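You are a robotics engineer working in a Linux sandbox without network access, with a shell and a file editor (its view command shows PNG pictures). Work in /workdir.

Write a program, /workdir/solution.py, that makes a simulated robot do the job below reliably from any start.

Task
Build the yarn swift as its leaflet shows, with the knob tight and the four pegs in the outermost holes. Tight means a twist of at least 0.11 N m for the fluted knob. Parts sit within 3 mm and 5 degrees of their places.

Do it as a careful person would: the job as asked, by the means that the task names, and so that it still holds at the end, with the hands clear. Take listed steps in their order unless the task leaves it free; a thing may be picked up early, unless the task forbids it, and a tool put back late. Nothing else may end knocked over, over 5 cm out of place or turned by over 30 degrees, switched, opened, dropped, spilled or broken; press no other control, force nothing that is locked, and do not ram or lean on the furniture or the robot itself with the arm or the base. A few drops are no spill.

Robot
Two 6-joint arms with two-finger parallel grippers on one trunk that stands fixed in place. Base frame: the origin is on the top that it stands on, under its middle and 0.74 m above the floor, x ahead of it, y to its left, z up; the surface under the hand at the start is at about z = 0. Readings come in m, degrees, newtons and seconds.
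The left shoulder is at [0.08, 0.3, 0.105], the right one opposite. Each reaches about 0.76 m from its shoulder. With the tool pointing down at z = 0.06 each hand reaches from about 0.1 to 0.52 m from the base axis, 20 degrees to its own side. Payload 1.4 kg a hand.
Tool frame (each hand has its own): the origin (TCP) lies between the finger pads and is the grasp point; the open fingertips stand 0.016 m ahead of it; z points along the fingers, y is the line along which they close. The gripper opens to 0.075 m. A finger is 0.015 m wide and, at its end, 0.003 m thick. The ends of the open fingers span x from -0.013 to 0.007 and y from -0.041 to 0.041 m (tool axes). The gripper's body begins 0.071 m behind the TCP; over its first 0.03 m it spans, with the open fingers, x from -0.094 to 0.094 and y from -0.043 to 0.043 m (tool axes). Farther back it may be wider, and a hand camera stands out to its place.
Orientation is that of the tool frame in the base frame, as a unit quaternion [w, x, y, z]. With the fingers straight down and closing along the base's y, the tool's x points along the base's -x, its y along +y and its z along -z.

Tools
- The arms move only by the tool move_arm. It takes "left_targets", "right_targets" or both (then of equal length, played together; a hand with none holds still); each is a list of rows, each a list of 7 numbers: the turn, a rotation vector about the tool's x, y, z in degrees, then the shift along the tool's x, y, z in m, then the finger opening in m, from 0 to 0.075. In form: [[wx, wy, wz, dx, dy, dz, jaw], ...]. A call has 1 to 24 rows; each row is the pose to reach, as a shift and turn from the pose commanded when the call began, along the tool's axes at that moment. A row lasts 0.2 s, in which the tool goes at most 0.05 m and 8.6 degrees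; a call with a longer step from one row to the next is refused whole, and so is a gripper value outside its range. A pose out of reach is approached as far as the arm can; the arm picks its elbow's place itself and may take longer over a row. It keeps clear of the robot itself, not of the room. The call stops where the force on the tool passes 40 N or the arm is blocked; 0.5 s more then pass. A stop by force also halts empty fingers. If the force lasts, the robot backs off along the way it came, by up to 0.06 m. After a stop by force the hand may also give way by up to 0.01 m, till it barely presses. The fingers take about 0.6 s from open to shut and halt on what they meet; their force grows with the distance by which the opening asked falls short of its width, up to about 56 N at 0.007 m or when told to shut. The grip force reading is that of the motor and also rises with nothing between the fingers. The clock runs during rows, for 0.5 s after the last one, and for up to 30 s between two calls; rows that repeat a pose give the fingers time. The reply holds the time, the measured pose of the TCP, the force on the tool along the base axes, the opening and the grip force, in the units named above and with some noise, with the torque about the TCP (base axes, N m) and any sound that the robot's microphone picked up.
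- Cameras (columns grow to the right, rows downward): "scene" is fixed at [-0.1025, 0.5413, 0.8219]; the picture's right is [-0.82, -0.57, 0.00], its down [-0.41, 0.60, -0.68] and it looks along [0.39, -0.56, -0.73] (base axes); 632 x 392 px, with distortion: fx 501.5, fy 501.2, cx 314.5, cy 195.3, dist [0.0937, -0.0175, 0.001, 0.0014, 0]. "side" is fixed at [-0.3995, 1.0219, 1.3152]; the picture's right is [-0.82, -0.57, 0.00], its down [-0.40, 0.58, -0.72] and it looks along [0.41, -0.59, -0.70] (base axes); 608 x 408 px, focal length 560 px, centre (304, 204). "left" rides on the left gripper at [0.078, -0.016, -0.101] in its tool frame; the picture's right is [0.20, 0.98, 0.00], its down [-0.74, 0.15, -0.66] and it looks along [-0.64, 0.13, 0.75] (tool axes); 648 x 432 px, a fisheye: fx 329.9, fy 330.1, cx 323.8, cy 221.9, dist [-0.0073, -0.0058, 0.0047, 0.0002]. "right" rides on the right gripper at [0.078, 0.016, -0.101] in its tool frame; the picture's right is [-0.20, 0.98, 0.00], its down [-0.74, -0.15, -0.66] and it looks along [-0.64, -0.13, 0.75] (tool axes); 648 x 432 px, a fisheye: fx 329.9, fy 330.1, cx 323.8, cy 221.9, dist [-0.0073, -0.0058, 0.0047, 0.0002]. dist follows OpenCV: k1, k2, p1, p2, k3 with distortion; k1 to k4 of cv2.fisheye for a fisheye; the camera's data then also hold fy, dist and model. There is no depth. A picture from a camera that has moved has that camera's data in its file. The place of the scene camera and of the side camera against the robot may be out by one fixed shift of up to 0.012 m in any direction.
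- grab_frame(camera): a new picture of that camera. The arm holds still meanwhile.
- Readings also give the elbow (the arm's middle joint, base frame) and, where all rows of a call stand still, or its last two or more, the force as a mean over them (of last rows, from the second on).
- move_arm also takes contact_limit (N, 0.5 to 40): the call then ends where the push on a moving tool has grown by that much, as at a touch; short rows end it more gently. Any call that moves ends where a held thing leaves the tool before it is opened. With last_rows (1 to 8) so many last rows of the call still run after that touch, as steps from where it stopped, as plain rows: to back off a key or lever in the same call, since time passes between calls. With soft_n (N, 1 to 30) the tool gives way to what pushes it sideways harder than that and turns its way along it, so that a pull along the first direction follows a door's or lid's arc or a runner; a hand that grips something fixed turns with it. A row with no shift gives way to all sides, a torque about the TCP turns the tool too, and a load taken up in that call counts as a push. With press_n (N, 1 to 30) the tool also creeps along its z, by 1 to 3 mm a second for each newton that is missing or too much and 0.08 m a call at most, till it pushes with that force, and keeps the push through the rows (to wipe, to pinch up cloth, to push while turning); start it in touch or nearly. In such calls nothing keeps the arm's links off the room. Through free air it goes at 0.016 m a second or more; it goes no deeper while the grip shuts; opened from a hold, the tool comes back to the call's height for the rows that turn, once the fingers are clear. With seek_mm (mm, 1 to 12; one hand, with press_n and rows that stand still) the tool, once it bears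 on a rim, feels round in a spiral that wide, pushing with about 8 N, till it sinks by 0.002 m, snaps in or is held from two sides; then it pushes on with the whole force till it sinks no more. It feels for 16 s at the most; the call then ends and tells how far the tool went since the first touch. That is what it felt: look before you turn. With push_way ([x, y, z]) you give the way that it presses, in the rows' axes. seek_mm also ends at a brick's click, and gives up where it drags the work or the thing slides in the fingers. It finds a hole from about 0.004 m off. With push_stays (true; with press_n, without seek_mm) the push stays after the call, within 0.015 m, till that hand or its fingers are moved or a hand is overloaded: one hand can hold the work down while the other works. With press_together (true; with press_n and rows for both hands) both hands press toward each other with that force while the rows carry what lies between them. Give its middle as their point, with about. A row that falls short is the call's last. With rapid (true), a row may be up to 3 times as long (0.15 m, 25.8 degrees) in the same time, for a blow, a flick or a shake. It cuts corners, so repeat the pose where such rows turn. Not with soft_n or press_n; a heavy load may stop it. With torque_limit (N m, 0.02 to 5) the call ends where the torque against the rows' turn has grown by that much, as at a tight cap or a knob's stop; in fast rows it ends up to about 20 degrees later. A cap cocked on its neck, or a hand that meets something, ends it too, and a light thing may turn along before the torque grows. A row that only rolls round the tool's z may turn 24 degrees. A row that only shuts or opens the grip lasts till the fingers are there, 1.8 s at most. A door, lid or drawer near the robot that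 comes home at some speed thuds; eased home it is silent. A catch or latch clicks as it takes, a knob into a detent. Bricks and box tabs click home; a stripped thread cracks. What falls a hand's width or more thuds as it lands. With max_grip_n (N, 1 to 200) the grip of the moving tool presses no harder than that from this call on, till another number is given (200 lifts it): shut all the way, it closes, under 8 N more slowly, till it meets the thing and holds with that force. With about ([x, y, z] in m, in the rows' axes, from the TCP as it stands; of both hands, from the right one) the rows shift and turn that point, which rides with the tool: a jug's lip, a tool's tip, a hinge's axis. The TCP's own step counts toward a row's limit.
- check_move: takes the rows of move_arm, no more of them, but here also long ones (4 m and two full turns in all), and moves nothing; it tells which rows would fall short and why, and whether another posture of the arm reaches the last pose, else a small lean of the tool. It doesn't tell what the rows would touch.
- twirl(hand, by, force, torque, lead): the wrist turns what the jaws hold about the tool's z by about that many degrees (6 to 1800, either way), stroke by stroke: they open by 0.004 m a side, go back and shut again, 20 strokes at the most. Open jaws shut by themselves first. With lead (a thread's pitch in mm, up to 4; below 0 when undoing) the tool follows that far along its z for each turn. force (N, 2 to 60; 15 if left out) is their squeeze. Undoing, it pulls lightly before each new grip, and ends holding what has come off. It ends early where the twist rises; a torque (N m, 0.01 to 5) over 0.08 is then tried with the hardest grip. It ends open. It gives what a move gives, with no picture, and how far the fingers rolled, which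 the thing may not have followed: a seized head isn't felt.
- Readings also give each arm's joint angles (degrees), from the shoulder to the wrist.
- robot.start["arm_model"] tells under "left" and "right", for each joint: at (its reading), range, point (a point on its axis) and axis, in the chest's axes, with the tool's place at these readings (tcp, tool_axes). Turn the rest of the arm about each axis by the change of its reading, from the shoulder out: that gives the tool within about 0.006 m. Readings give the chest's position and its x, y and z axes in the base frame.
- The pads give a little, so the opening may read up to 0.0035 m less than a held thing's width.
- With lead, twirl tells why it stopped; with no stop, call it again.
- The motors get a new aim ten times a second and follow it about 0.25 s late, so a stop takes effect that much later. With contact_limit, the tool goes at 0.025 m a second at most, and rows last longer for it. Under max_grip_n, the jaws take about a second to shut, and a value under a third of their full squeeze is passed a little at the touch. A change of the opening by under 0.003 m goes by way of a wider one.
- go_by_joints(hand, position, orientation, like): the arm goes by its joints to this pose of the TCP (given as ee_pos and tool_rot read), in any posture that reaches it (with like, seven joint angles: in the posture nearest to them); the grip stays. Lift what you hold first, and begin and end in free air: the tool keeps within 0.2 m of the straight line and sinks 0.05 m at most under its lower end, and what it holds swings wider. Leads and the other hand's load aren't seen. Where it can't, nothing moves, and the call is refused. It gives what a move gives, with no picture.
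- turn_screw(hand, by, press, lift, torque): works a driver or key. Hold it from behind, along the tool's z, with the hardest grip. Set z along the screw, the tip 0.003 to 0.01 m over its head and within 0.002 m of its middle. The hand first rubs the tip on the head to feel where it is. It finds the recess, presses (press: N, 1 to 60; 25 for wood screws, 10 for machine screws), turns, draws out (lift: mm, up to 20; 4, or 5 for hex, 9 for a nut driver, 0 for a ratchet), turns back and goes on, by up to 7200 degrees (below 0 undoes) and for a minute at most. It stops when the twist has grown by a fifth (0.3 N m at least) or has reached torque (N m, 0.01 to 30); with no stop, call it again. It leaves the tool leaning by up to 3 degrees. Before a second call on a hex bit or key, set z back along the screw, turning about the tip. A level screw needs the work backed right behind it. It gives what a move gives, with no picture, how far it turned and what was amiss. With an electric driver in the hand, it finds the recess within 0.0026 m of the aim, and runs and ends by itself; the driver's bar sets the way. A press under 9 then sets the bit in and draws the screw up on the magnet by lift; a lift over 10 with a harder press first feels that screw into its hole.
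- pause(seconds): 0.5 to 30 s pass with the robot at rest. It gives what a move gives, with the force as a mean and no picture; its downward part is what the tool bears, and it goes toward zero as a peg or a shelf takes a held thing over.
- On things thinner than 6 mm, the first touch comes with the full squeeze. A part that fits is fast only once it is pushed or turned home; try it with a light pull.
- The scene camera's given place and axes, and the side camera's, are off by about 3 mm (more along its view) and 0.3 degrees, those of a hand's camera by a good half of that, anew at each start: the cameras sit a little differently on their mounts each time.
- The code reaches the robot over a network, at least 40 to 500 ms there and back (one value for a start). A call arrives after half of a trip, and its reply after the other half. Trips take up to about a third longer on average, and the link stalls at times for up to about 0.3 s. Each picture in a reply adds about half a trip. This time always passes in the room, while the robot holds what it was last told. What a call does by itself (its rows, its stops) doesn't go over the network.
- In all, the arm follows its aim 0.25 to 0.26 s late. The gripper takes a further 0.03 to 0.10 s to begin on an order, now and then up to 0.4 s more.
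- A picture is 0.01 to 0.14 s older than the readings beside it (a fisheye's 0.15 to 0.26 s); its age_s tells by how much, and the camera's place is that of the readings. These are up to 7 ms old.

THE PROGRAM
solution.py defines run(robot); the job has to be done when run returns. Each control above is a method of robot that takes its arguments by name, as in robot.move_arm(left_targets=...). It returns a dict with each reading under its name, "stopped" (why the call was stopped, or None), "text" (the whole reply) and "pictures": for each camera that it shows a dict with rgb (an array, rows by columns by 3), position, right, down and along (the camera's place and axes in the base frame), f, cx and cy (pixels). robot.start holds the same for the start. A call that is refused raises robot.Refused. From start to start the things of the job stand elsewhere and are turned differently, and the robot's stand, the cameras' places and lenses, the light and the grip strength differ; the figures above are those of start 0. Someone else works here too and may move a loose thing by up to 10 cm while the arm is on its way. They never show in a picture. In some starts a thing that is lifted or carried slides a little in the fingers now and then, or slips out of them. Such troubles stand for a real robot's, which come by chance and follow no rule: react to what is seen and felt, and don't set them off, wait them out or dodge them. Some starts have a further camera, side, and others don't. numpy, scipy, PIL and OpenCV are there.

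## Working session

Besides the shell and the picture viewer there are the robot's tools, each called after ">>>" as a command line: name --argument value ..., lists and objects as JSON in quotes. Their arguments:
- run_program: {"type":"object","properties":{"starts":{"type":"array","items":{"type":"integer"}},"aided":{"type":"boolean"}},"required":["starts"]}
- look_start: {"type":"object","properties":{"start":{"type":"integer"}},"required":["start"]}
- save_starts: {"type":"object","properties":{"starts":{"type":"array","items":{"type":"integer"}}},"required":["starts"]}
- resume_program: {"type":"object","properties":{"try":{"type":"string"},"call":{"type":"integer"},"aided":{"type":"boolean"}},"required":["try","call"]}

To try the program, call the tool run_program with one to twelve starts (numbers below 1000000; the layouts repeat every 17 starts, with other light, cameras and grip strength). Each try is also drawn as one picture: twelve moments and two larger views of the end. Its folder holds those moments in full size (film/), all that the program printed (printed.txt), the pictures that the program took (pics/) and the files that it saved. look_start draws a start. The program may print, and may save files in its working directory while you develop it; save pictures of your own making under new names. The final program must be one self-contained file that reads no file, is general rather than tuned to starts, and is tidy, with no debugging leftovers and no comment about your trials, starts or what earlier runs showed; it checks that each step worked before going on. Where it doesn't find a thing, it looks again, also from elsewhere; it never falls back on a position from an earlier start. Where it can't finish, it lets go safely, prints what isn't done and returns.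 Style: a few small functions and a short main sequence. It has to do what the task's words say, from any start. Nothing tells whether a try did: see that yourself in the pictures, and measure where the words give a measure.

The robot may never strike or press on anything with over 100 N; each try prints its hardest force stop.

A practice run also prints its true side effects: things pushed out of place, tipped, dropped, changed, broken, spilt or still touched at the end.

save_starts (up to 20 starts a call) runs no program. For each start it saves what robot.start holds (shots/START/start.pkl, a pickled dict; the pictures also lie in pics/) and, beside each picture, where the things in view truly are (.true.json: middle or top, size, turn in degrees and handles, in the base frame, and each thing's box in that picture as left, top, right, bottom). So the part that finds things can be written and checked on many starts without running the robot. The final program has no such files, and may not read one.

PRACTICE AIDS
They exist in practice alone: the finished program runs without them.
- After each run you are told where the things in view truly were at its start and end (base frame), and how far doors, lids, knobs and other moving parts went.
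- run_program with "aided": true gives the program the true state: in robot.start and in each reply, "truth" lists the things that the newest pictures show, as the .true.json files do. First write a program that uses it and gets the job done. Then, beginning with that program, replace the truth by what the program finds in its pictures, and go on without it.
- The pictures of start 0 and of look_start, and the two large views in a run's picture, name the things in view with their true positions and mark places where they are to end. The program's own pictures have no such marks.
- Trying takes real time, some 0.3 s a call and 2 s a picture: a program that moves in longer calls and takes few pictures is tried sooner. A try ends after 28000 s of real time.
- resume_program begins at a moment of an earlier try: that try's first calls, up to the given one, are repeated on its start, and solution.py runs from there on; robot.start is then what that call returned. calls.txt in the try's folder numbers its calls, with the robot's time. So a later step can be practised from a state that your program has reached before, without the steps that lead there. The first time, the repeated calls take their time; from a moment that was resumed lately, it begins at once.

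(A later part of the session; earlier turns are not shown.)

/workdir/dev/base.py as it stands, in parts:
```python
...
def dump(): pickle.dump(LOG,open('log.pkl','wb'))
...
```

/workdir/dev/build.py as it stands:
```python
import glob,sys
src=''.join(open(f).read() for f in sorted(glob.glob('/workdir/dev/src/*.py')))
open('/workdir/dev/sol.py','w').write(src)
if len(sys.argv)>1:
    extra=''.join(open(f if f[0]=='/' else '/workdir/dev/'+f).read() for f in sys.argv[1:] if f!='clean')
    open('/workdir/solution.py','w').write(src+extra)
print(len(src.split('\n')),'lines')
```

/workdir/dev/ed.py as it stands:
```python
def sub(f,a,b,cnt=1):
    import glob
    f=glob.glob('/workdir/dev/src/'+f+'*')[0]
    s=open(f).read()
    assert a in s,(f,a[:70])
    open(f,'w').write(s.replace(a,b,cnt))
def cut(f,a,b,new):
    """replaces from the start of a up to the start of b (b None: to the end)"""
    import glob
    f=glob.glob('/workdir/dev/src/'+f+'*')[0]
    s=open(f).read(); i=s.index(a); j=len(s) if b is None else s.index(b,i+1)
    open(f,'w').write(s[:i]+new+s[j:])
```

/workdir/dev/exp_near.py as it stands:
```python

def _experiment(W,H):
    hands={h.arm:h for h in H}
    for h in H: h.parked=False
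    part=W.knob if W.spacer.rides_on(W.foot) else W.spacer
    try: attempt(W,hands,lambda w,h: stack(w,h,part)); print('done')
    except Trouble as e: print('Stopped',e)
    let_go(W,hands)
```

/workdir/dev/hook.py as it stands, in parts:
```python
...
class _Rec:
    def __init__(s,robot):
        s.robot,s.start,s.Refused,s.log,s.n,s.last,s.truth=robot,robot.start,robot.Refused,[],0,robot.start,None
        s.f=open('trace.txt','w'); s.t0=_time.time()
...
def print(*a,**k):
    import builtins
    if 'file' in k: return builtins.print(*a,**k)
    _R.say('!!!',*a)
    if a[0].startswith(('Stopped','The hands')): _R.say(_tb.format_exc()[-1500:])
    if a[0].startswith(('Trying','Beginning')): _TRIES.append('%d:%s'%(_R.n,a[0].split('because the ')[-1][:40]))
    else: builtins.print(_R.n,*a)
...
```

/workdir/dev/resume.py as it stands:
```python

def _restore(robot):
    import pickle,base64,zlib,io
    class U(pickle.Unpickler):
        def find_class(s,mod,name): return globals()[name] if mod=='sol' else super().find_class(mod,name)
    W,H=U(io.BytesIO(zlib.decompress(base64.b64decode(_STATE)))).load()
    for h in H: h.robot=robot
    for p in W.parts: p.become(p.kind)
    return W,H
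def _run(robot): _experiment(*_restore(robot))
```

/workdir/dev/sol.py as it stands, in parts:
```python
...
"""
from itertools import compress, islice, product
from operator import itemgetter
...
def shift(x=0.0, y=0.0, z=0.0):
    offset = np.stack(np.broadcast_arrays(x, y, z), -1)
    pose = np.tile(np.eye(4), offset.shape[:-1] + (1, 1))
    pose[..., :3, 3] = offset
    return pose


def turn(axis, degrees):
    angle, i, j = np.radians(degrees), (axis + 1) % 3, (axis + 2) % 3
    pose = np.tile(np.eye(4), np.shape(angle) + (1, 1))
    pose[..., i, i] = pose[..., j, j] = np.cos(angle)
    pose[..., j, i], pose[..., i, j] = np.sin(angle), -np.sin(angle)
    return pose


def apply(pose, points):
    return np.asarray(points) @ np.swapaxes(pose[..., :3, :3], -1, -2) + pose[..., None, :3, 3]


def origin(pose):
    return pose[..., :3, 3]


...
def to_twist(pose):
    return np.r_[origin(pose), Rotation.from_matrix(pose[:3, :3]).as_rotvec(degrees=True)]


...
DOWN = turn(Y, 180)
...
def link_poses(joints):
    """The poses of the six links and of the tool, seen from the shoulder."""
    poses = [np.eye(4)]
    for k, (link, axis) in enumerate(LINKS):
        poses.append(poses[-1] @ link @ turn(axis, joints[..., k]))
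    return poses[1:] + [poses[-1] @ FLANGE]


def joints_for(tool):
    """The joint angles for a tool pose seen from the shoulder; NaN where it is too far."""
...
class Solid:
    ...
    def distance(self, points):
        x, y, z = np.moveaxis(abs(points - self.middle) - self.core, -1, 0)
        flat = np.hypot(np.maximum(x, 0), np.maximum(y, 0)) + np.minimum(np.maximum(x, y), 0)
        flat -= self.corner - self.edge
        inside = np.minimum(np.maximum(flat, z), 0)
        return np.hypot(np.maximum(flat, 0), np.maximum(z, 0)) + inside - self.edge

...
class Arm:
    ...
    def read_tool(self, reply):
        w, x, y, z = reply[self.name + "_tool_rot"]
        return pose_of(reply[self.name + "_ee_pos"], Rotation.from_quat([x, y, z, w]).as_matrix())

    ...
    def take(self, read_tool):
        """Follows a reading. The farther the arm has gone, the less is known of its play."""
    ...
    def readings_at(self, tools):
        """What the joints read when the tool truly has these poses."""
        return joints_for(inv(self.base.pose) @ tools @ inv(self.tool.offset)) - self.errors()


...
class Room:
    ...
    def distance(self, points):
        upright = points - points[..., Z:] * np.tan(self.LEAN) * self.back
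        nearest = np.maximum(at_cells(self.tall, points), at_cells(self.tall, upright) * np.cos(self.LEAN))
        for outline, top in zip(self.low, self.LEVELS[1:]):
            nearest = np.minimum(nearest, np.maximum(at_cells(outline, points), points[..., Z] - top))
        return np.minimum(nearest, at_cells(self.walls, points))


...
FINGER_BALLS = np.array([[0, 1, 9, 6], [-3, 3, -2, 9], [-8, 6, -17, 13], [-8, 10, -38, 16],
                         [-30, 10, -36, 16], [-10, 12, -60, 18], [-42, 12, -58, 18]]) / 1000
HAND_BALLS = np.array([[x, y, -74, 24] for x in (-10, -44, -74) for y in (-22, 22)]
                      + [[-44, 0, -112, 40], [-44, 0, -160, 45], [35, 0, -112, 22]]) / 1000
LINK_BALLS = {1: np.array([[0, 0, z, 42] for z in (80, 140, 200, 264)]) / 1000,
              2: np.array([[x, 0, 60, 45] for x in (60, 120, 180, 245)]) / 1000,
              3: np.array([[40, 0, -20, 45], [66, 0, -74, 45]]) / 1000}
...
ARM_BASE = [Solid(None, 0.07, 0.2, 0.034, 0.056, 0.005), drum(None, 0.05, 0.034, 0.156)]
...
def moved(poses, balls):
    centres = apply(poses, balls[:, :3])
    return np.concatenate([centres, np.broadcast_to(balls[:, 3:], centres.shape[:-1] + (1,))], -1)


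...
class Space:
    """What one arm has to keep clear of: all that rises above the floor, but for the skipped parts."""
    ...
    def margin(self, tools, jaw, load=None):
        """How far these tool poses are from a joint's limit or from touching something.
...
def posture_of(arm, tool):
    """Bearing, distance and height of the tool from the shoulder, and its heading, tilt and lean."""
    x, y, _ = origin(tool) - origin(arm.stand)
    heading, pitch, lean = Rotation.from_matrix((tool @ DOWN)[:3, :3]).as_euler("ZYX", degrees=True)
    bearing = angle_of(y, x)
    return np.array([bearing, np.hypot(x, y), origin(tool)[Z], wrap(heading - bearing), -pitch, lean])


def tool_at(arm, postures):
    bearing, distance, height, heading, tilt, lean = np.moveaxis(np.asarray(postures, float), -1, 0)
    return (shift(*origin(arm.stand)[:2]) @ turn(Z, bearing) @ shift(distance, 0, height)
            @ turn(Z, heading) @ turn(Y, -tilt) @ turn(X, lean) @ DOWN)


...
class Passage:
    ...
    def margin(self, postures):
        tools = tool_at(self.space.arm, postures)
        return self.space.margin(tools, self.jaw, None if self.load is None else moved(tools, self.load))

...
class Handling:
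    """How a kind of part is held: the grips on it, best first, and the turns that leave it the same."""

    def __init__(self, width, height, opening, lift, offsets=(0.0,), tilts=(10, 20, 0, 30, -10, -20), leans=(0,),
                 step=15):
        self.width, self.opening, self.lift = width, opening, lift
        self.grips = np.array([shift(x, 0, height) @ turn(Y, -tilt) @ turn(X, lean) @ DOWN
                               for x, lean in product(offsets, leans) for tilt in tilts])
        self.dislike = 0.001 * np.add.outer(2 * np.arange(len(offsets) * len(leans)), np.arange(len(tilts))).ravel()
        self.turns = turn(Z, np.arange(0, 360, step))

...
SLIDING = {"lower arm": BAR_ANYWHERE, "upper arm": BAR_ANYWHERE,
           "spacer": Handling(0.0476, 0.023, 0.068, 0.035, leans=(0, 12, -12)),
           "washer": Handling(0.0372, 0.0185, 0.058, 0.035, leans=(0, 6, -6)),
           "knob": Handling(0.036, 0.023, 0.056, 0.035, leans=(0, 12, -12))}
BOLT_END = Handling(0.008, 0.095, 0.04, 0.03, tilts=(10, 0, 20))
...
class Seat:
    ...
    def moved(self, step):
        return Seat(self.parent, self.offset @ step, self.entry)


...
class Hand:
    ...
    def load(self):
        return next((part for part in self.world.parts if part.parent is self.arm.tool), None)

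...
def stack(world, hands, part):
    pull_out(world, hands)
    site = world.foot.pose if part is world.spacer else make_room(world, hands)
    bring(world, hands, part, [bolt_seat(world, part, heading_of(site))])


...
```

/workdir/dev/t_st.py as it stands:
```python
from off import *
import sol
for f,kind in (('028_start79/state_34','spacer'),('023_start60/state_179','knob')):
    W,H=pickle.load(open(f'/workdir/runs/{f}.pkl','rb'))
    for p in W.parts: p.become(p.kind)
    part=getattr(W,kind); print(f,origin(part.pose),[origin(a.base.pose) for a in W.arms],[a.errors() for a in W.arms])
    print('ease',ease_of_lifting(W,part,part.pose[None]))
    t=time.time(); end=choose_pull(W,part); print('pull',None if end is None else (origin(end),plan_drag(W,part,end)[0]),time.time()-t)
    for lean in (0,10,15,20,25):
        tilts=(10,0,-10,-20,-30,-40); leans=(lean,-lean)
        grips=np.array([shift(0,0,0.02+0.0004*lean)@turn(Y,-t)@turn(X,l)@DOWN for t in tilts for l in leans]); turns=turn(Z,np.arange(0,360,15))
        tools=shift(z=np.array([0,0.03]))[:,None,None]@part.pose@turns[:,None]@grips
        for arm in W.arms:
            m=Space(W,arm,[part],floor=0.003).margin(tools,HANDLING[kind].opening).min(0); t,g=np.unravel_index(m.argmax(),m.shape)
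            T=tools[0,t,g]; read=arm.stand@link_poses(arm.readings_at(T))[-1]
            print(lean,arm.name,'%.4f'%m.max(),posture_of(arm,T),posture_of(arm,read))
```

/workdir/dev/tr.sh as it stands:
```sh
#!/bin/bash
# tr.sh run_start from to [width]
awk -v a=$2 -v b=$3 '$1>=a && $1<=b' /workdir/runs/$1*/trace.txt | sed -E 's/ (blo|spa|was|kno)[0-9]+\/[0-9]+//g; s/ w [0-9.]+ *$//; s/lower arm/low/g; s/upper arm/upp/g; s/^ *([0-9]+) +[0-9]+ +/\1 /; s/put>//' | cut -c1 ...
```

```bash
cd /workdir/dev; ./tr.sh 032_start60 0 14 300; ./tr.sh 030_start79 28 40 160; ls ../runs/031_start79/pics | head -30; cat src/30_vision.py
```

```text
0 === DRAG knob [130.4 276.9 -0.0] by [21.3 -18.3 -0.0 -0.0 0.0 0.0]
1 r drag>travel>park 3 tcp [219.1 -357.7 199.3] lag [-0.4 0.1 -0.2 -0.1 0.4 -0.3] miss [-0.7 0.5 -0.8]
2 l drag>drag>travel 6 tcp [146.7 274.4 62.0] lag [-1.3 0.6 1.5 1.8 -0.5 1.5] miss [16.0 -2.4 3.3] w 56.2 left hand out of reach, approached as far as the arm can left hand out of reach, approached as far as the arm can: row 4 (row 4: the arm would meet the robot's body; short by 0.015 m and 5.0 deg
3 l drag>drag 3 tcp [146.7 274.4 61.9] lag [-0.0 -0.0 -0.0 0.0 -0.0 0.0] miss [-0.0 0.0 -0.1]
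4 l drag>drag>set_jaw 3 tcp [146.7 274.4 61.9] lag [-0.0 -0.0 -0.0 0.0 -0.0 0.0] miss [-0.0 0.0 -0.1]
5 l drag>drag>rise 5 tcp [144.1 274.8 96.9] lag [0.1 0.3 -0.2 -0.4 0.0 -0.0] miss [-2.6 0.5 0.0]
5 !!! Beginning the step anew, because the left arm was stopped (left hand out of reach, approached as far as the arm can).
5 === DRAG knob [130.4 276.9 -0.0] by [21.3 -18.3 -0.0 -0.0 0.0 0.0]
6 l drag>drag>travel 4 tcp [144.5 274.3 94.8] lag [-1.1 1.0 8.7 -6.4 -0.4 1.0] miss [14.2 -2.5 36.3] w 56.2 left hand out of reach, approached as far as the arm can left hand out of reach, approached as far as the arm can: row 1 (row 1: the arm would meet the robot's body; short by 0.017 m and 2.0 d
7 l drag>drag 3 tcp [144.4 274.3 94.8] lag [0.0 0.0 -0.0 -0.0 0.0 0.0] miss [-0.1 0.0 -0.0]
8 l drag>drag>set_jaw 3 tcp [144.4 274.3 94.8] lag [0.0 0.0 -0.0 -0.0 0.0 0.0] miss [-0.1 0.0 -0.0]
9 l drag>drag>rise 5 tcp [143.2 274.7 97.5] lag [-0.0 0.6 -7.7 6.9 0.1 -0.0] miss [-1.4 0.2 -32.3] w 56.2 left hand out of reach, approached as far as the arm can left hand out of reach, approached as far as the arm can: row 1 (row 1: the arm would meet the robot's body; short by 0.007 m and 0.0 deg
9 !!! Beginning the step anew, because the left arm was stopped (left hand out of reach, approached as far as the arm can).
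9 === DRAG knob [130.4 276.9 -0.0] by [21.3 -18.3 -0.0 -0.0 0.0 0.0]
10 l drag>drag>travel 4 tcp [143.4 274.5 97.6] lag [-1.0 1.0 9.3 -7.2 -0.3 1.1] miss [13.1 -2.3 39.1] w 56.2 left hand out of reach, approached as far as the arm can left hand out of reach, approached as far as the arm can: row 1 (row 1: the arm would meet the robot's body; short by 0.02 m and 2.0 d
11 l drag>drag 3 tcp [143.4 274.5 97.7] lag [-0.0 0.0 0.0 -0.0 -0.0 0.0] miss [-0.0 0.0 0.1]
12 l drag>drag>set_jaw 3 tcp [143.4 274.5 97.7] lag [-0.0 0.0 0.0 -0.0 -0.0 0.0] miss [-0.0 0.0 0.1]
13 l drag>drag>rise 5 tcp [144.4 274.5 124.0] lag [-0.2 0.1 -1.1 1.3 0.0 -0.2] miss [1.0 0.0 -5.0] w 56.2 left hand out of reach, approached as far as the arm can left hand out of reach, approached as far as the arm can: row 3 (row 3: joint 4 at its end (1 is at the shoulder); short by 0.004 m and 0
13 !!! Stopped the left arm was stopped (left hand out of reach, approached as far as the arm can)
13 ,part)); print('done')
14 l park 11 tcp [173.5 497.1 198.5] lag [0.1 0.5 -0.7 0.1 -0.3 0.2] miss [-1.5 -2.0 -1.6]
14 !!! retries 2 5:left arm was stopped (left hand out of r 9:left arm was stopped (left hand out of r calls 14 sim 324 real 74
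28 r survey 9 tcp [230.6 -300.6 210.4] lag [-0.1 -0.3 0.3 -0.2 0.4 -0.3] miss [0.6 -0.6 0.4]
28 FIND foot True 12 [0.97] [228.2 -0.6 -0.0]
28 FIND low True 12 [0.93] [416.4 286.9 -0.0]
28 FIND upp True 12 [0.95] [414.6 -220.0 -0.1]
28 FIND block True 12 [0.98] [384.9 149.4 0.1]
28 FIND spacer True 12 [0.76 0.43 0.52 0.26 0.45 0.19 0.22 0.25 0.30] [193.3 -212.0 0.0]
28 FIND washer True 12 [0.81 0.35 0.36 0.40 0.38 0.24 0.47 0.37 0.16] [205.8 -134.6 0.0]
28 FIND knob True 12 [0.96] [502.8 -158.6 -0.0]
28 === PICK spacer right [193.2 -212.2 -0.0] posture [33.38 0.16 0.02 56.41 9.99 -0.00]
29 l pick>travel>park 11 tcp [143.1 447.7 200.4] lag [-0.6 0.2 -0.0 -0.0 0.1 -0.5] miss [-1.9 0.5 0.4]
30 r pick>travel 15 tcp [191.8 -212.9 69.0] lag [0.0 0.4 0.0 -0.4 -0.1 -0.3] miss [-1.4 -0.7 1.0]
31 LOOK pick foo100/40 upp93/58 spacer err [-0.1 -1.4 -0.0] tilt 0.0/0
32 r pick>settle 4 tcp [192.7 -212.3 44.1] lag [-0.3 0.6 -0.1 -0.1 0.0 -0.6] miss [-1.3 0.2 0.9]
33 LOOK pick foo70/40 upp90/50 spacer err [-0.1 -1.7 -0.0] tilt 0.0/0
34 r pick>settle 4 tcp [192.6 -212.8 18.9] lag [-0.3 0.6 -0.2 -0.2 0.1 -0.3] miss [-1.5 -0.1 0.8]
35 r pick>settle 4 tcp [192.9 -212.3 18.8] lag [-0.3 0.4 -0.0 -0.2 0.0 -0.2] miss [-1.0 0.4 0.9]
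36 r pick>settle 4 tcp [193.9 -212.5 18.4] lag [-0.3 0.3 0.0 -0.2 0.1 -0.1] miss [-0.0 0.1 0.4]
37 r pick>set_jaw 3 tcp [194.8 -212.6 18.2] lag [0.0 0.3 0.0 -0.0 -0.0 0.2] miss [0.8 0.0 0.2]
38 r pick>settle 6 tcp [193.6 -213.9 66.0] lag [0.1 0.1 -0.5 0.2 -0.0 0.1] miss [-0.5 -1.2 -2.3]
39 LOOK pick foo100/31 upp93/58 spa*100/40  inhand [3.2 0.0 18.0] spacer err [0.3 -1.9 -1.1] tilt 1.2/1
39 === PUT spacer right [226.2 0.5 26.4] posture [61.03 0.34 0.04 28.83 10.86 -0.03]
40 r travel 14 tcp [228.5 -1.0 123.7] lag [0.2 -0.0 -0.1 -0.1 -0.1 0.3] miss [2.0 -1.1 -1.9]
048_right.json
048_right.png
050_right.json
050_right.png
059_right.json
059_right.png
062_right.json
062_right.png
064_right.json
064_right.png
071_right.json
071_right.png
074_right.json
074_right.png
081_right.json
081_right.png
086_right.json
086_right.png
089_right.json
089_right.png
091_right.json
091_right.png
093_right.json
093_right.png
095_right.json
095_right.png
100_right.json
100_right.png


# ---------------------------------------------------------------- pictures

BLEED = 0.6  # pixels by which blur carries an edge to its dark side, for each unit of contrast
FINGER = np.array([[6, 0, 16], [-7, 0, 16], [6, 3, 16], [-7, 3, 16], [6, 0, -66], [6, 30, -50],
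                   [6, 30, -66], [-55, 0, -52], [-55, 30, -66], [-55, 0, -66]]) / 1000


def sample(image, pixels):
    pixels = np.float32(pixels)
    return cv2.remap(image, pixels[..., 0], pixels[..., 1], cv2.INTER_LINEAR)


def likeness(colour, tones):
    """How well pixels fit a colour. Tones are red - green, green - blue and green, as logarithms
    and with those of the table taken off."""
    red, yellow, light = np.moveaxis(tones, -1, 0)
    warm = red + yellow
    if colour == "table":
        return ramp(abs(warm), 0.14, 0.07) * ramp(light, -1.0, -0.7)
    if colour == "black":
        return ramp(light, -0.5, -0.8) * ramp(warm, 0.55, 0.4)
    if colour == "white":
        return (ramp(light, -1.3, -0.9) + ramp(light, -0.35, 0)) / 2 * ramp(warm, 0.06, 0.14) * ramp(warm, 0.55, 0.4)
    if colour == "red":
        return ramp(red - yellow, 0.3, 0.6)
    wood = ramp(warm, 0.3, 0.5) * ramp(red - yellow, 0.5, 0.3)
    return wood * (ramp(light, -1.3, -0.8) if colour == "light wood" else ramp(light, -0.1, -0.45))


class View:
    """A picture of a hand camera."""

    def __init__(self, arm, picture, jaw, earlier=None):
        self.arm, self.read_tool = arm, arm.latest
        self.focal, self.centre = [picture["f"], picture["fy"]], [picture["cx"], picture["cy"]]
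        self.distortion = np.r_[picture["dist"][::-1], 1]
        rgb = cv2.GaussianBlur(np.float32(picture["rgb"]), (0, 0), 0.7)
        self.clear = self.clear_area(rgb, jaw)
        self.glare = cv2.dilate(np.uint8(rgb[..., 1] > 238), np.ones((11, 11))) > 0
        red, green, blue = np.moveaxis(np.log(rgb + 8), -1, 0)
        tones = np.stack([red - green, green - blue, green], -1)
        self.table = self.table_tone(tones, earlier)
        self.tones = tones - self.table

    def pixels(self, points):
        """Projects points that are given in the camera's axes."""
        radius = np.hypot(points[..., 0], points[..., 1]) + 1e-12
        angle = np.arctan2(radius, points[..., 2])
        scale = angle * np.polyval(self.distortion, np.minimum(angle, 1.4) ** 2) / radius
        return points[..., :2] * scale[..., None] * self.focal + self.centre

    def clear_area(self, rgb, jaw):
        """Where neither the gripper nor the rim of the lens is in the way."""
        height, width = rgb.shape[:2]
        rows, columns = np.mgrid[:height, :width]
        clear = np.uint8(np.hypot(columns - self.centre[0], rows - self.centre[1]) < 0.54 * width)
        clear[int(0.75 * height):, int(0.17 * width):int(0.83 * width)] = 0
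        for side in (1, -1):
            finger = (FINGER + [0, jaw / 2, 0]) * [1, side, 1]
            corners = self.pixels(apply(inv(self.arm.mount @ self.arm.camera.offset), finger))
            cv2.fillConvexPoly(clear, cv2.convexHull(np.int32(corners)), 0)
        return np.float32(cv2.erode(clear, np.ones((11, 11)), borderValue=0))

    def table_tone(self, tones, earlier):
        """The table is the bluest large surface. Its hue stays, its brightness follows the exposure."""
        tones = cv2.blur(tones, (5, 5))[::4, ::4][self.clear[::4, ::4] > 0]
        tones = tones[tones[:, 2] > np.log(60)]
        warm = tones[:, 0] + tones[:, 1]
        if earlier is None:
            return np.median(tones[warm < np.percentile(warm, 8) + 0.1], 0)
        table = tones[abs(warm - earlier[0] - earlier[1]) < 0.06]
        return np.float32([*earlier[:2], np.median(table[:, 2])]) if len(table) > 300 else earlier

    def recall(self):
        """Sets the arm's model to the moment of this picture and gives the camera's pose."""
        self.arm.take(self.read_tool)
        return self.arm.camera.pose


class Trace:
    """The visible points of one outline, and where the picture has edges near them."""

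    def __init__(self, view, camera, part, shape, points):
        self.view, self.part, self.shape = view, part, shape
        pixels = view.pixels(apply(inv(camera), points))
        tangent = np.roll(pixels, -1, 0) - np.roll(pixels, 1, 0)
        length = norm(tangent, axis=1) + 1e-9
        self.points, self.pixels = points, pixels
        self.normals = tangent[:, ::-1] * [1, -1] / length[:, None]
        spaced = np.diff(np.cumsum(length) // 6, prepend=-1) > 0
        self.select(spaced & (sample(view.clear, pixels[None])[0] > 0.99))

    def select(self, chosen):
        self.points, self.pixels, self.normals = self.points[chosen], self.pixels[chosen], self.normals[chosen]

    def linearise(self, camera):
        """How each point moves across the outline, in pixels, with a twist of its part."""
        nudged = self.view.pixels(apply(inv(camera), self.points + 1e-5 * np.eye(3)[:, None]))
        slope = np.einsum("kni,ni->nk", nudged - self.pixels, self.normals) / 1e-5
        self.slopes = np.hstack([slope, np.radians(np.cross(self.points, slope))])
        self.jacobian = self.part.jacobian() - self.view.arm.camera.jacobian()

    def search(self, covariance, widest, narrowing):
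        """Finds the best edge across the outline at each point, within what the belief allows."""
        doubt = np.einsum("ni,ij,nj->n", self.slopes, self.jacobian @ covariance @ self.jacobian.T, self.slopes)
        self.window = np.clip(narrowing * np.minimum(2 * np.sqrt(abs(doubt)), widest), 1.5, None)
        steps = np.arange(-4 - int(1.5 * self.window.max()), 5 + int(1.5 * self.window.max()))
        across = self.pixels[:, None] + steps[:, None] * self.normals[:, None]
        sideways = self.normals[:, None, ::-1] * [1, -1]
        tones = sum(sample(self.view.tones, across + k * sideways) for k in (-1, 0, 1)) / 3
        contrast = norm((tones[:, 2:] - tones[:, :-2]) * [2, 2, 0.7], axis=2)
        fit = likeness(self.shape.colour, tones)
        if self.part.kind == "knob" and self.part.parent is self.view.arm.tool:
            fit = np.maximum(fit, 0.4)  # seen from so low, its glossy top mirrors the room
        strength = contrast[:, 1:-1] * fit[:, :-4] * (1 - 0.6 * fit[:, 4:])
        strength *= (contrast[:, 1:-1] >= contrast[:, :-2]) & (contrast[:, 1:-1] >= contrast[:, 2:])
        strength *= sample(self.view.clear, across[:, 2:-2])
        best = np.argmax(np.sqrt(strength) * np.exp(-0.3 * (steps[2:-2] / self.window[:, None]) ** 2), 1)
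        each = np.arange(len(best))
        before, peak, after = (contrast[each, best + k] for k in range(3))
        between = 0.5 * (before - after) / np.minimum(before - 2 * peak + after, -1e-6)
        bleed = BLEED * (tones[each, best + 4, 2] - tones[each, best, 2])
        self.misses = steps[best + 2] + np.clip(between, -0.5, 0.5) + bleed
        self.found = strength[each, best] > 0.09

    def evidence(self, step):
        """Information matrix and vector, with outliers and a common widening of the outline left out."""
        rest = self.misses - self.slopes @ (self.jacobian @ step)
        weight = self.found / (1 + (rest / (0.45 * self.window)) ** 2)
        weight /= (0.3 * self.window) ** 2 * max(1, len(rest) / 25)
        rows = np.hstack([self.slopes, self.misses[:, None]])
        mean = weight @ rows
        sums = rows.T * weight @ rows - np.outer(mean, mean) / (weight.sum() + 1 / 0.5 ** 2)
        return self.jacobian.T @ sums[:6, :6] @ self.jacobian, self.jacobian.T @ sums[:6, 6]

    def agrees(self):
        """Which points lie on an edge. The round, shadowed rim of the foot is less sharp than the others."""
        return self.found & (abs(self.misses) < (2.6 if self.part.kind == "foot" else 1.5))


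def visible_traces(view, parts, others):
    """The outlines of the parts, less what is hidden or lies before something of the same colour."""
    camera, traces = view.arm.camera.pose, []
    for part in parts:
        pose = part.pose
        outlines = [(shape, shape.outline(origin(inv(pose) @ camera))) for shape in part.shapes if shape.colour]
        traces += [Trace(view, camera, part, shape, apply(pose, points)) for shape, points in outlines if len(points)]
    traces = [trace for trace in traces if len(trace.points)]
    if not traces:
        return []
    rays = np.vstack([trace.points for trace in traces]) - origin(camera)
    reach = norm(rays, axis=1)
    owner = np.repeat(np.arange(len(traces)), [len(trace.points) for trace in traces])
    visible = reach < 0.75
    for part in others:
        seen = inv(part.pose)
        for solid in part.solids:
            depth = solid.depth(origin(seen @ camera), rays / reach[:, None] @ seen[:3, :3].T)
            itself = [t.part is part and (t.shape is solid or isinstance(t.shape, Hole)) for t in traces]
            alike = [t.shape.colour == solid.colour and isinstance(t.shape, Solid) for t in traces]
            limit = np.where(np.array(alike)[owner], 10, reach - 0.003)
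            visible &= np.array(itself)[owner] | (depth > limit)
    for k, trace in enumerate(traces):
        trace.select(visible[owner == k])
    return [trace for trace in traces if len(trace.points) >= 4]


def fit_outlines(belief, view, parts, others, widest):
    """Corrects the belief till the outlines of the parts lie on the edges of the picture."""
    saved, correction, narrowing, fine_rounds = belief.save(), np.zeros(Belief.SIZE), 1.0, 0
    covariance, traces = belief.covariance, []
    while fine_rounds < 2:
        traces, step = visible_traces(view, parts, others), np.zeros(Belief.SIZE)
        if not traces:
            break
        for trace in traces:
            trace.linearise(view.arm.camera.pose)
            trace.search(belief.covariance, widest, narrowing)
        for _ in range(3):
            matrix, vector = map(sum, zip(*(trace.evidence(step) for trace in traces)))
            covariance = belief.posterior(matrix)
            step = covariance @ (vector + matrix @ correction) - correction
        correction += step
        belief.restore(saved, correction)
        narrowing *= 0.6
        fine_rounds += max(trace.window.max() for trace in traces) <= 2
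    belief.covariance = covariance
    return traces


def support(traces, longest=40):
    """How much of the outlines lies on edges, and how much should; long outlines count less."""
    weights = np.array([min(len(trace.points), longest) for trace in traces])
    return np.array([weights @ [trace.agrees().mean() for trace in traces], weights.sum()])


def share(traces):
    agreeing, expected = support(traces)
    return agreeing / max(expected, 1)


def of_part(traces, part):
    return [trace for trace in traces if trace.part is part]


def doubtful(traces, least):
    return [part for part in {trace.part for trace in traces} if share(of_part(traces, part)) < least]


def digest(belief, view, parts, others):
    """Takes in a picture and gives the traces. Parts that are not where they should be have no say."""
    view.recall()
    before, fits = belief.save(), []
    for widest in (4, 40):
        belief.restore(before)
        traces = fit_outlines(belief, view, parts, others, widest)
        fits.append((support(traces)[0] - widest / 20, widest, traces, belief.save()))
        if not doubtful(traces, 0.7):
            break
    _, widest, traces, after = max(fits, key=itemgetter(0))
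    astray = doubtful(traces, 0.45)
    belief.restore(before if astray else after)
    if astray:
        traces = [trace for trace in traces if trace.part in astray]
        traces += fit_outlines(belief, view, [part for part in parts if part not in astray], others, widest)
    return traces
```

```bash
cd /workdir/dev; cat tr.sh; cat > t_x.py <<'E'
from off import *
st,log=pickle.load(open('/workdir/runs/032_start60/log.pkl','rb'))
W,H=pickle.load(open('/workdir/runs/023_start60/state_179.pkl','rb')); a=W.arms[0]
for i in (1,4,5,8,9,12):
    r=log[i][2]; T=a.read_tool(r); jaw=r['left_gripper_width']; J=joints_for(inv(a.stand)@T)
    f=FINGER_BALLS+[0,jaw/2,0,0]; hand=moved(T,np.vstack([f,f*[1,-1,1,1],HAND_BALLS,[*origin(a.mount),0.028]]))
    G=np.array([s.distance(hand[:,:3]-[0.06,0.3,0])-hand[:,3] for s in ARM_BASE])
    L=moved(a.stand@link_poses(J)[1],LINK_BALLS[1]); D=cdist(hand[:,:3],L[:,:3])-hand[:,3:]-L[:,3]
    print(i+1,posture_of(a,T),J.round(),G.min(1),G.argmin(1),D.min(),np.unravel_index(D.argmin(),D.shape),[r[k] for k in r if 'reach' in k])
E
python t_x.py
```

```text
#!/bin/bash
# tr.sh run_start from to [width]
awk -v a=$2 -v b=$3 '$1>=a && $1<=b' /workdir/runs/$1*/trace.txt | sed -E 's/ (blo|spa|was|kno)[0-9]+\/[0-9]+//g; s/ w [0-9.]+ *$//; s/lower arm/low/g; s/upper arm/upp/g; s/^ *([0-9]+) +[0-9]+ +/\1 /; s/put>//' | cut -c1-${4:-230}
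2 [-15.6073   0.0885   0.0629  34.6406   1.6746  10.655 ] [-17. -28. 140.  73.  10. -36.] [0.0346 0.0069] [ 0 23] 0.026889480501916703 (np.int64(23), np.int64(0)) ["row 4 (row 4: the arm would meet the robot's body; short by 0.015 m and 5.0 degrees)"]
5 [-15.5704   0.0861   0.0978  34.5189   1.3454  10.8268] [-17. -29. 133.  82.  10. -36.] [0.0481 0.014 ] [0 3] 0.026035328701177203 (np.int64(23), np.int64(0)) []
6 [-15.8181   0.0866   0.0957  34.3478   0.9657  10.8938] [-17. -29. 133.  81.   9. -36.] [0.0471 0.0149] [0 3] 0.02553346016718728 (np.int64(23), np.int64(0)) ["row 1 (row 1: the arm would meet the robot's body; short by 0.017 m and 2.0 degrees)"]
9 [-15.7976   0.0852   0.0984  34.3485   0.7404  10.9304] [-17. -29. 133.  82.   9. -36.] [0.0481 0.0138] [0 3] 0.02542014038017127 (np.int64(23), np.int64(0)) ["row 1 (row 1: the arm would meet the robot's body; short by 0.007 m and 0.0 degrees)"]
10 [-15.8901   0.0855   0.0985  34.4385   0.7587  11.0431] [-17. -29. 133.  82.   9. -36.] [0.0484 0.014 ] [0 3] 0.025791387183255306 (np.int64(23), np.int64(0)) ["row 1 (row 1: the arm would meet the robot's body; short by 0.02 m and 2.0 degrees)"]
13 [-15.5454   0.0866   0.1249  34.0856   0.853   10.9121] [-17. -28. 126.  88.   9. -36.] [0.0702 0.0178] [0 1] 0.03369413667520963 (np.int64(23), np.int64(0)) ['row 3 (row 3: joint 4 at its end (1 is at the shoulder); short by 0.004 m and 0.0 degrees)']
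```

```bash
cd /workdir/dev; cat > exp_near2.py <<'E'

def _experiment(W,H):
    import pickle
    h=H[0]; arm=h.arm; robot=h.robot.robot; out=[]; part=W.knob
    here=arm.stand@link_poses(h.command)[-1]
    def read(T): return arm.stand@link_poses(arm.readings_at(T))[-1]
    for lean in (0,12,-12,20,-20,28):
      for tilt in (10,0,-10,-20,-30):
        for hd in range(-120,121,15):
          for z in (0.025,0.06):
            p=posture_of(arm,part.pose); p[2:]=z,hd,tilt,lean; T=tool_at(arm,p)
            m=Space(W,arm,[part],floor=0.003).margin(T[None],0.056)[0]
            if m<-0.012: continue
            far=tool_at(arm,p+[0,0.07,0.01,0,0,0])
            if np.isnan(arm.readings_at(far)).any(): continue
            rows=[[*np.roll(to_twist(inv(here)@read(t)),3).tolist(),0.056] for t in (far,T)]
            try: text=robot.check_move(left_targets=rows)['text']
            except robot.Refused as e: text='REFUSED '+str(e)
            out.append((p,m,read(T),text))
    pickle.dump(out,open('near.pkl','wb')); print(len(out))
E
python build.py hook.py resume.py /workdir/runs/023_start60/state_179.py exp_near2.py
```

```text
1973 lines
```

>>> resume_program --try "runs/023_start60" --call 179

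```text
start 60: the program ran to its end; ended at 297 s after 306 calls; force stops 0; side effects: none; picture: runs/033_start60/film.png
truly, at the start (base frame, m): swift foot middle [0.384, 0.199, 0.045], turned -97.0 degrees; thick spacer middle [0.165, 0.17, 0.011], turned -151.0 degrees; nylon washer middle [0.316, 0.022, 0.004], turned 84.0 degrees; lower swift arm middle [0.45, 0.531, 0.01], turned 12.0 degrees; upper swift arm middle [0.256, -0.139, 0.01], turned -18.0 degrees; swift peg middle [0.332, 0.372, 0.072], turned -99.0 degrees; swift peg middle [0.376, 0.365, 0.072], turned -99.0 degrees; swift peg middle [0.421, 0.358, 0.072], turned -99.0 degrees; swift peg middle [0.465, 0.351, 0.072], turned -99.0 degrees; fluted knob middle [0.222, 0.267, 0.013], turned -161.0 degrees; tulip bloom middle [0.3, 0.65, 0.02], turned -90.0 degrees; tulip bloom middle [0.25, 0.725, 0.02], turned -90.0 degrees; tulip bloom middle [0.35, 0.725, 0.02], turned -90.0 degrees; tulip bloom middle [0.4, 0.65, 0.02], turned -90.0 degrees; tulip bloom middle [0.45, 0.725, 0.02], turned -90.0 degrees; peg block middle [0.399, 0.361, 0.012], turned -99.0 degrees
truly, at the end (base frame, m): swift foot middle [0.351, 0.216, 0.045], turned -93.0 degrees; thick spacer middle [0.35, 0.216, 0.037], turned -147.0 degrees; nylon washer middle [0.351, 0.216, 0.072], turned 84.0 degrees; lower swift arm middle [0.351, 0.216, 0.058], turned 37.0 degrees; upper swift arm middle [0.351, 0.216, 0.058], turned -53.0 degrees; swift peg middle [0.332, 0.372, 0.072], turned -99.0 degrees; swift peg middle [0.376, 0.365, 0.072], turned -99.0 degrees; swift peg middle [0.421, 0.358, 0.072], turned -99.0 degrees; swift peg middle [0.465, 0.351, 0.072], turned -99.0 degrees; fluted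 knob middle [0.13, 0.279, 0.013], turned -163.0 degrees; peg block middle [0.399, 0.361, 0.012], turned -99.0 degrees; tulip bloom middle [0.3, 0.65, 0.02], turned -90.0 degrees; leaflet middle [0.619, 0.192, 0.133], turned -91.0 degrees; tulip bloom middle [0.4, 0.65, 0.02], turned -90.0 degrees
0 near.pkl','wb')); print(len(out))
                                            ~~~~~^^^^^^^^^^
  File "solution.py", line 2051, in print
    if a[0].startswith(('Stopped','The hands')): _R.say(_tb.format_exc()[-1500:])
       ^^^^^^^^^^^^^^^
AttributeError: 'int' object has no attribute 'startswith'

0 retries 0 calls 0 sim 267 real 113
```

```bash
cd /workdir/dev; cat > t_x.py <<'E'
from off import *
import collections
out=pickle.load(open('/workdir/runs/033_start60/near.pkl','rb'))
D=collections.defaultdict(dict)
for p,m,T,text in out:
    r='ok' if 'every row' in text else 'J' if 'joint' in text else 'early' if 'row 1:' in text else 'x'
    D[tuple(p[[5,4,3]].astype(int).tolist())][p[2]]='%s%d'%(r,round(1000*m))
print(collections.Counter(v.rstrip('-0123456789') for d in D.values() for v in d.values()))
for k,v in D.items():
    if any(x.startswith('ok') or int(x.lstrip('okJearlyx'))>2 for x in v.values()): print(k,list(v.values()),end=' | ')
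E
python t_x.py
```

```text
Counter({'x': 216, 'ok': 61, 'early': 29})
(0, -20, 30) ['ok-8'] | (0, -20, 45) ['ok-3', 'x5'] | (0, -30, 30) ['ok-3', 'ok-6'] | (0, -30, 45) ['ok-7', 'x-2'] | (0, -30, 60) ['ok-2', 'x-1'] | (12, 0, 45) ['x5', 'x5'] | (12, -10, 30) ['ok-1', 'ok2'] | (12, -10, 45) ['x9', 'x7'] | (12, -20, 15) ['x-10', 'ok-8'] | (12, -20, 30) ['ok4', 'ok7'] | (12, -20, 45) ['ok5', 'x7'] | (12, -20, 60) ['x3', 'x0'] | (12, -30, 15) ['ok-2', 'ok-7'] | (12, -30, 30) ['ok-4', 'ok5'] | (12, -30, 45) ['ok-3', 'x6'] | (12, -30, 60) ['ok-6', 'x-5'] | (20, 10, 15) ['x-7', 'ok-7'] | (20, 10, 30) ['x4', 'x4'] | (20, 0, 15) ['x-8', 'ok-8'] | (20, 0, 30) ['ok12', 'ok12'] | (20, 0, 45) ['x8', 'x7'] | (20, -10, 15) ['ok-6', 'ok-5'] | (20, -10, 30) ['ok12', 'ok13'] | (20, -10, 45) ['ok10', 'x8'] | (20, -10, 60) ['x3', 'x1'] | (20, -20, 15) ['ok1', 'ok0'] | (20, -20, 30) ['ok16', 'ok15'] | (20, -20, 45) ['ok7', 'x8'] | (20, -20, 60) ['ok4', 'x1'] | (20, -30, 15) ['ok-12', 'ok-1'] | (20, -30, 30) ['ok-11', 'ok12'] | (20, -30, 45) ['ok8'] | (20, -30, 60) ['ok-11', 'x2'] | (-20, -10, -60) ['x3', 'x1'] | (-20, -10, -45) ['x-1', 'x4'] | (-20, -20, -60) ['x4', 'x1'] | (-20, -20, -45) ['ok1', 'x0'] | (28, 10, 15) ['x5', 'ok5'] | (28, 10, 30) ['x7', 'x7'] | (28, 10, 45) ['x4', 'x4'] | (28, 0, 15) ['ok4', 'ok4'] | (28, 0, 30) ['ok15', 'ok15'] | (28, 0, 45) ['x8', 'x8'] | (28, -10, 15) ['ok6', 'ok6'] | (28, -10, 30) ['ok16', 'ok15'] | (28, -10, 45) ['ok9', 'x9'] | (28, -10, 60) ['x3', 'x2'] | (28, -20, 0) ['x-7', 'ok-8'] | (28, -20, 15) ['ok1', 'ok7'] | (28, -20, 30) ['ok1', 'ok13'] | (28, -20, 45) ['ok2', 'x9'] | (28, -20, 60) ['ok-1', 'x3'] | (28, -30, 0) ['ok-11'] | (28, -30, 15) ['ok4'] | (28, -30, 30) ['ok10'] | (28, -30, 45) ['ok9'] | (28, -30, 60) ['x3'] | 
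```

```bash
cd /workdir/dev; export OMP_NUM_THREADS=1 OPENBLAS_NUM_THREADS=1; cat > t_base3.py <<'E'
from t_base import *
from scipy.optimize import minimize, differential_evolution
stand=shift(0.06,0.3,0.105); S=[(T,jaw,res=='ok') for n,T,jaw,res in D if n=='left' and not res.startswith('early') and 'joint' not in res]
n0=len(S)
S+=[(T,0.056,'every row' in t) for p,m,T,t in pickle.load(open('/workdir/runs/033_start60/near.pkl','rb')) if 'row 1:' not in t and 'joint' not in t]
y=np.array([s[2] for s in S]); TT=np.array([s[0] for s in S]); JAW=np.array([s[1] for s in S])
J=joints_for(inv(stand)@TT); L=link_poses(J); 
H=np.array([moved(T,np.vstack([(f:=FINGER_BALLS+[0,jaw/2,0,0]),f*[1,-1,1,1],HAND_BALLS])) for T,jaw,_ in S])
L0=inv(stand@L[0]); L1=inv(stand@L[1])
def box(C,hx,hy,z0,z1):
    d=np.stack([abs(C[...,0])-hx,abs(C[...,1])-hy,abs(C[...,2]-(z0+z1)/2)-(z1-z0)/2],-1); return norm(np.maximum(d,0),axis=-1)+np.minimum(d.max(-1),0)
def cyl(C,r,z0,z1):
    d=np.stack([norm(C[...,:2],axis=-1)-r,abs(C[...,2]-(z0+z1)/2)-(z1-z0)/2],-1); return norm(np.maximum(d,0),axis=-1)+np.minimum(d.max(-1),0)
names='hx hy z0 z1 | rc zc | bx bz br | cx cy cz cr | finger body tip | uax uar'
def gap(p,full=False):
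    p=p/1000; cam=moved(TT,np.array([[p[9],p[10],p[11],p[12]]])); B=np.concatenate([H,cam],1); R=B[...,3].copy(); R[:,:14]+=p[13]; R[:,14:23]+=p[14]; R[:,[0,1,7,8]]+=p[15]
    C=B[...,:3]-[0.06,0.3,0]; C0=apply(L0,B[...,:3]); C1=apply(L1,B[...,:3])
    g=np.stack([box(C,*p[:4]),cyl(C,p[4],p[2],p[5]),norm(C0-[p[6],0,p[7]],axis=-1)-p[8],norm(C1-np.stack([0*C1[...,2]+p[16],0*C1[...,2],C1[...,2].clip(0.03,0.26)],-1),axis=-1)-p[17]],-1)-R[...,None]
    return g if full else g.min((1,2))
def loss(p):
    g=gap(p)/0.002; return np.logaddexp(0,np.where(y,-g,g)).sum()
p0=np.array([30,95,36,52,45,140,20,0,35,*(1000*origin(lm)),28,0,5,0,0,35.])
r=minimize(loss,p0,method='Powell',options=dict(maxfev=6000,xtol=0.05)); r=minimize(loss,r.x,method='BFGS',options=dict(maxiter=80,eps=0.05))
print(names); print(r.x.round(),r.fun,((gap(r.x)>0)!=y).sum(),len(y)); g=gap(r.x); print('ok min',np.sort(g[y])[:8],'bad max',np.sort(g[~y])[-12:])
G=gap(r.x,True); near=abs(g)<0.006; print(collections.Counter(tuple(int(v) for v in np.unravel_index(x.argmin(),x.shape)) for x in G[near]).most_common(14))
E
timeout 500 python t_base3.py
```

```text
hx hy z0 z1 | rc zc | bx bz br | cx cy cz cr | finger body tip | uax uar
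[ -0. 123.  43.  26.  32. 138.  26.  -6.  30.  89. -22. -96.  29. -21.   9.  33. -25.  38.] 197.33742908650117 68 1340
ok min [-0.015 -0.012 -0.011 -0.008 -0.008 -0.007 -0.006 -0.006] bad max [0.003 0.004 0.005 0.005 0.005 0.007 0.007 0.009 0.01  0.011 0.014 0.015]
[((23, 3), 71), ((15, 2), 64), ((1, 2), 33), ((1, 1), 23), ((14, 2), 19), ((8, 1), 17), ((23, 1), 13), ((0, 1), 12), ((23, 2), 10), ((8, 2), 9), ((17, 2), 7), ((22, 2), 7), ((16, 2), 2), ((7, 1), 2)]
```

```bash
cd /workdir/dev; export OMP_NUM_THREADS=1 OPENBLAS_NUM_THREADS=1; python - <<'E'
from ed import *
cut('50','    def __init__(self, width, height, opening, lift,','        self.turns = turn(Z','''    def __init__(self, width, height, opening, lift, offsets=(0,), tilts=(10, 20, 0, 30, -10, -20), leans=(0,), step=15):
        self.width, self.opening, self.lift = width, opening, lift
        i, j, k = np.indices((len(offsets), len(leans), len(tilts))).reshape(3, -1)
        self.grips = (shift(np.take(offsets, i), 0, height) @ turn(Y, -np.take(tilts, k))
                      @ turn(X, np.take(leans, j)) @ DOWN)
        self.dislike = 0.001 * (2 * i + 5 * (j > 0) + k)
''')
sub('10','from itertools import compress, islice, product','from itertools import compress, islice')
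sub('50','Handling(0.0476, 0.023, 0.068, 0.035, leans=(0, 12, -12))','Handling(0.0476, 0.025, 0.068, 0.035, leans=(0, 16, -16))')
sub('50','Handling(0.036, 0.023, 0.056, 0.035, leans=(0, 12, -12))','Handling(0.036, 0.026, 0.056, 0.035, leans=(0, 20, -20))')
E
python build.py; python lint.py; python t_st.py | grep -E "ease|pull"; python build.py hook.py resume.py /workdir/runs/023_start60/state_179.py exp_near.py
```

```text
1973 lines
long 1061 121 def __init__(self, width, height, opening, lift, offsets=(0,), tilts=(
unused top run
ease [0.0023]
pull (array([ 0.1661, -0.2572,  0.    ]), np.float64(0.012203118214232228)) 11.02199935913086
ease [0.0008]
pull (array([ 0.1565,  0.2666, -0.    ]), np.float64(0.01137717229056956)) 14.11521577835083
1973 lines
```

>>> resume_program --try "runs/023_start60" --call 179 --aided true

```text
start 60: the program ran to its end; ended at 324 s after 14 calls; force stops 0; side effects: none; picture: runs/034_start60/film.png
truly, at the start (base frame, m): swift foot middle [0.384, 0.199, 0.045], turned -97.0 degrees; thick spacer middle [0.165, 0.17, 0.011], turned -151.0 degrees; nylon washer middle [0.316, 0.022, 0.004], turned 84.0 degrees; lower swift arm middle [0.45, 0.531, 0.01], turned 12.0 degrees; upper swift arm middle [0.256, -0.139, 0.01], turned -18.0 degrees; swift peg middle [0.332, 0.372, 0.072], turned -99.0 degrees; swift peg middle [0.376, 0.365, 0.072], turned -99.0 degrees; swift peg middle [0.421, 0.358, 0.072], turned -99.0 degrees; swift peg middle [0.465, 0.351, 0.072], turned -99.0 degrees; fluted knob middle [0.222, 0.267, 0.013], turned -161.0 degrees; tulip bloom middle [0.3, 0.65, 0.02], turned -90.0 degrees; tulip bloom middle [0.25, 0.725, 0.02], turned -90.0 degrees; tulip bloom middle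 [0.35, 0.725, 0.02], turned -90.0 degrees; tulip bloom middle [0.4, 0.65, 0.02], turned -90.0 degrees; tulip bloom middle [0.45, 0.725, 0.02], turned -90.0 degrees; peg block middle [0.399, 0.361, 0.012], turned -99.0 degrees
truly, at the end (base frame, m): swift foot middle [0.351, 0.216, 0.045], turned -93.0 degrees; thick spacer middle [0.35, 0.216, 0.037], turned -147.0 degrees; nylon washer middle [0.351, 0.216, 0.072], turned 84.0 degrees; lower swift arm middle [0.351, 0.216, 0.058], turned 37.0 degrees; upper swift arm middle [0.351, 0.216, 0.058], turned -53.0 degrees; swift peg middle [0.332, 0.372, 0.072], turned -99.0 degrees; swift peg middle [0.376, 0.365, 0.072], turned -99.0 degrees; swift peg middle [0.421, 0.358, 0.072], turned -99.0 degrees; swift peg middle [0.465, 0.351, 0.072], turned -99.0 degrees; fluted knob middle [0.13, 0.279, 0.013], turned -163.0 degrees; tulip bloom middle [0.3, 0.65, 0.02], turned -90.0 degrees; tulip bloom middle [0.25, 0.725, 0.02], turned -90.0 degrees; peg block middle [0.399, 0.361, 0.012], turned -99.0 degrees; tulip bloom middle [0.4, 0.65, 0.02], turned -90.0 degrees; tulip bloom middle [0.35, 0.725, 0.02], turned -90.0 degrees; tulip bloom middle [0.45, 0.725, 0.02], turned -90.0 degrees
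13 Stopped the left arm was stopped (left hand out of reach, approached as far as the arm can)
14 retries 2 5:left arm was stopped (left hand out of r 9:left arm was stopped (left hand out of r calls 14 sim 324 real 93
```

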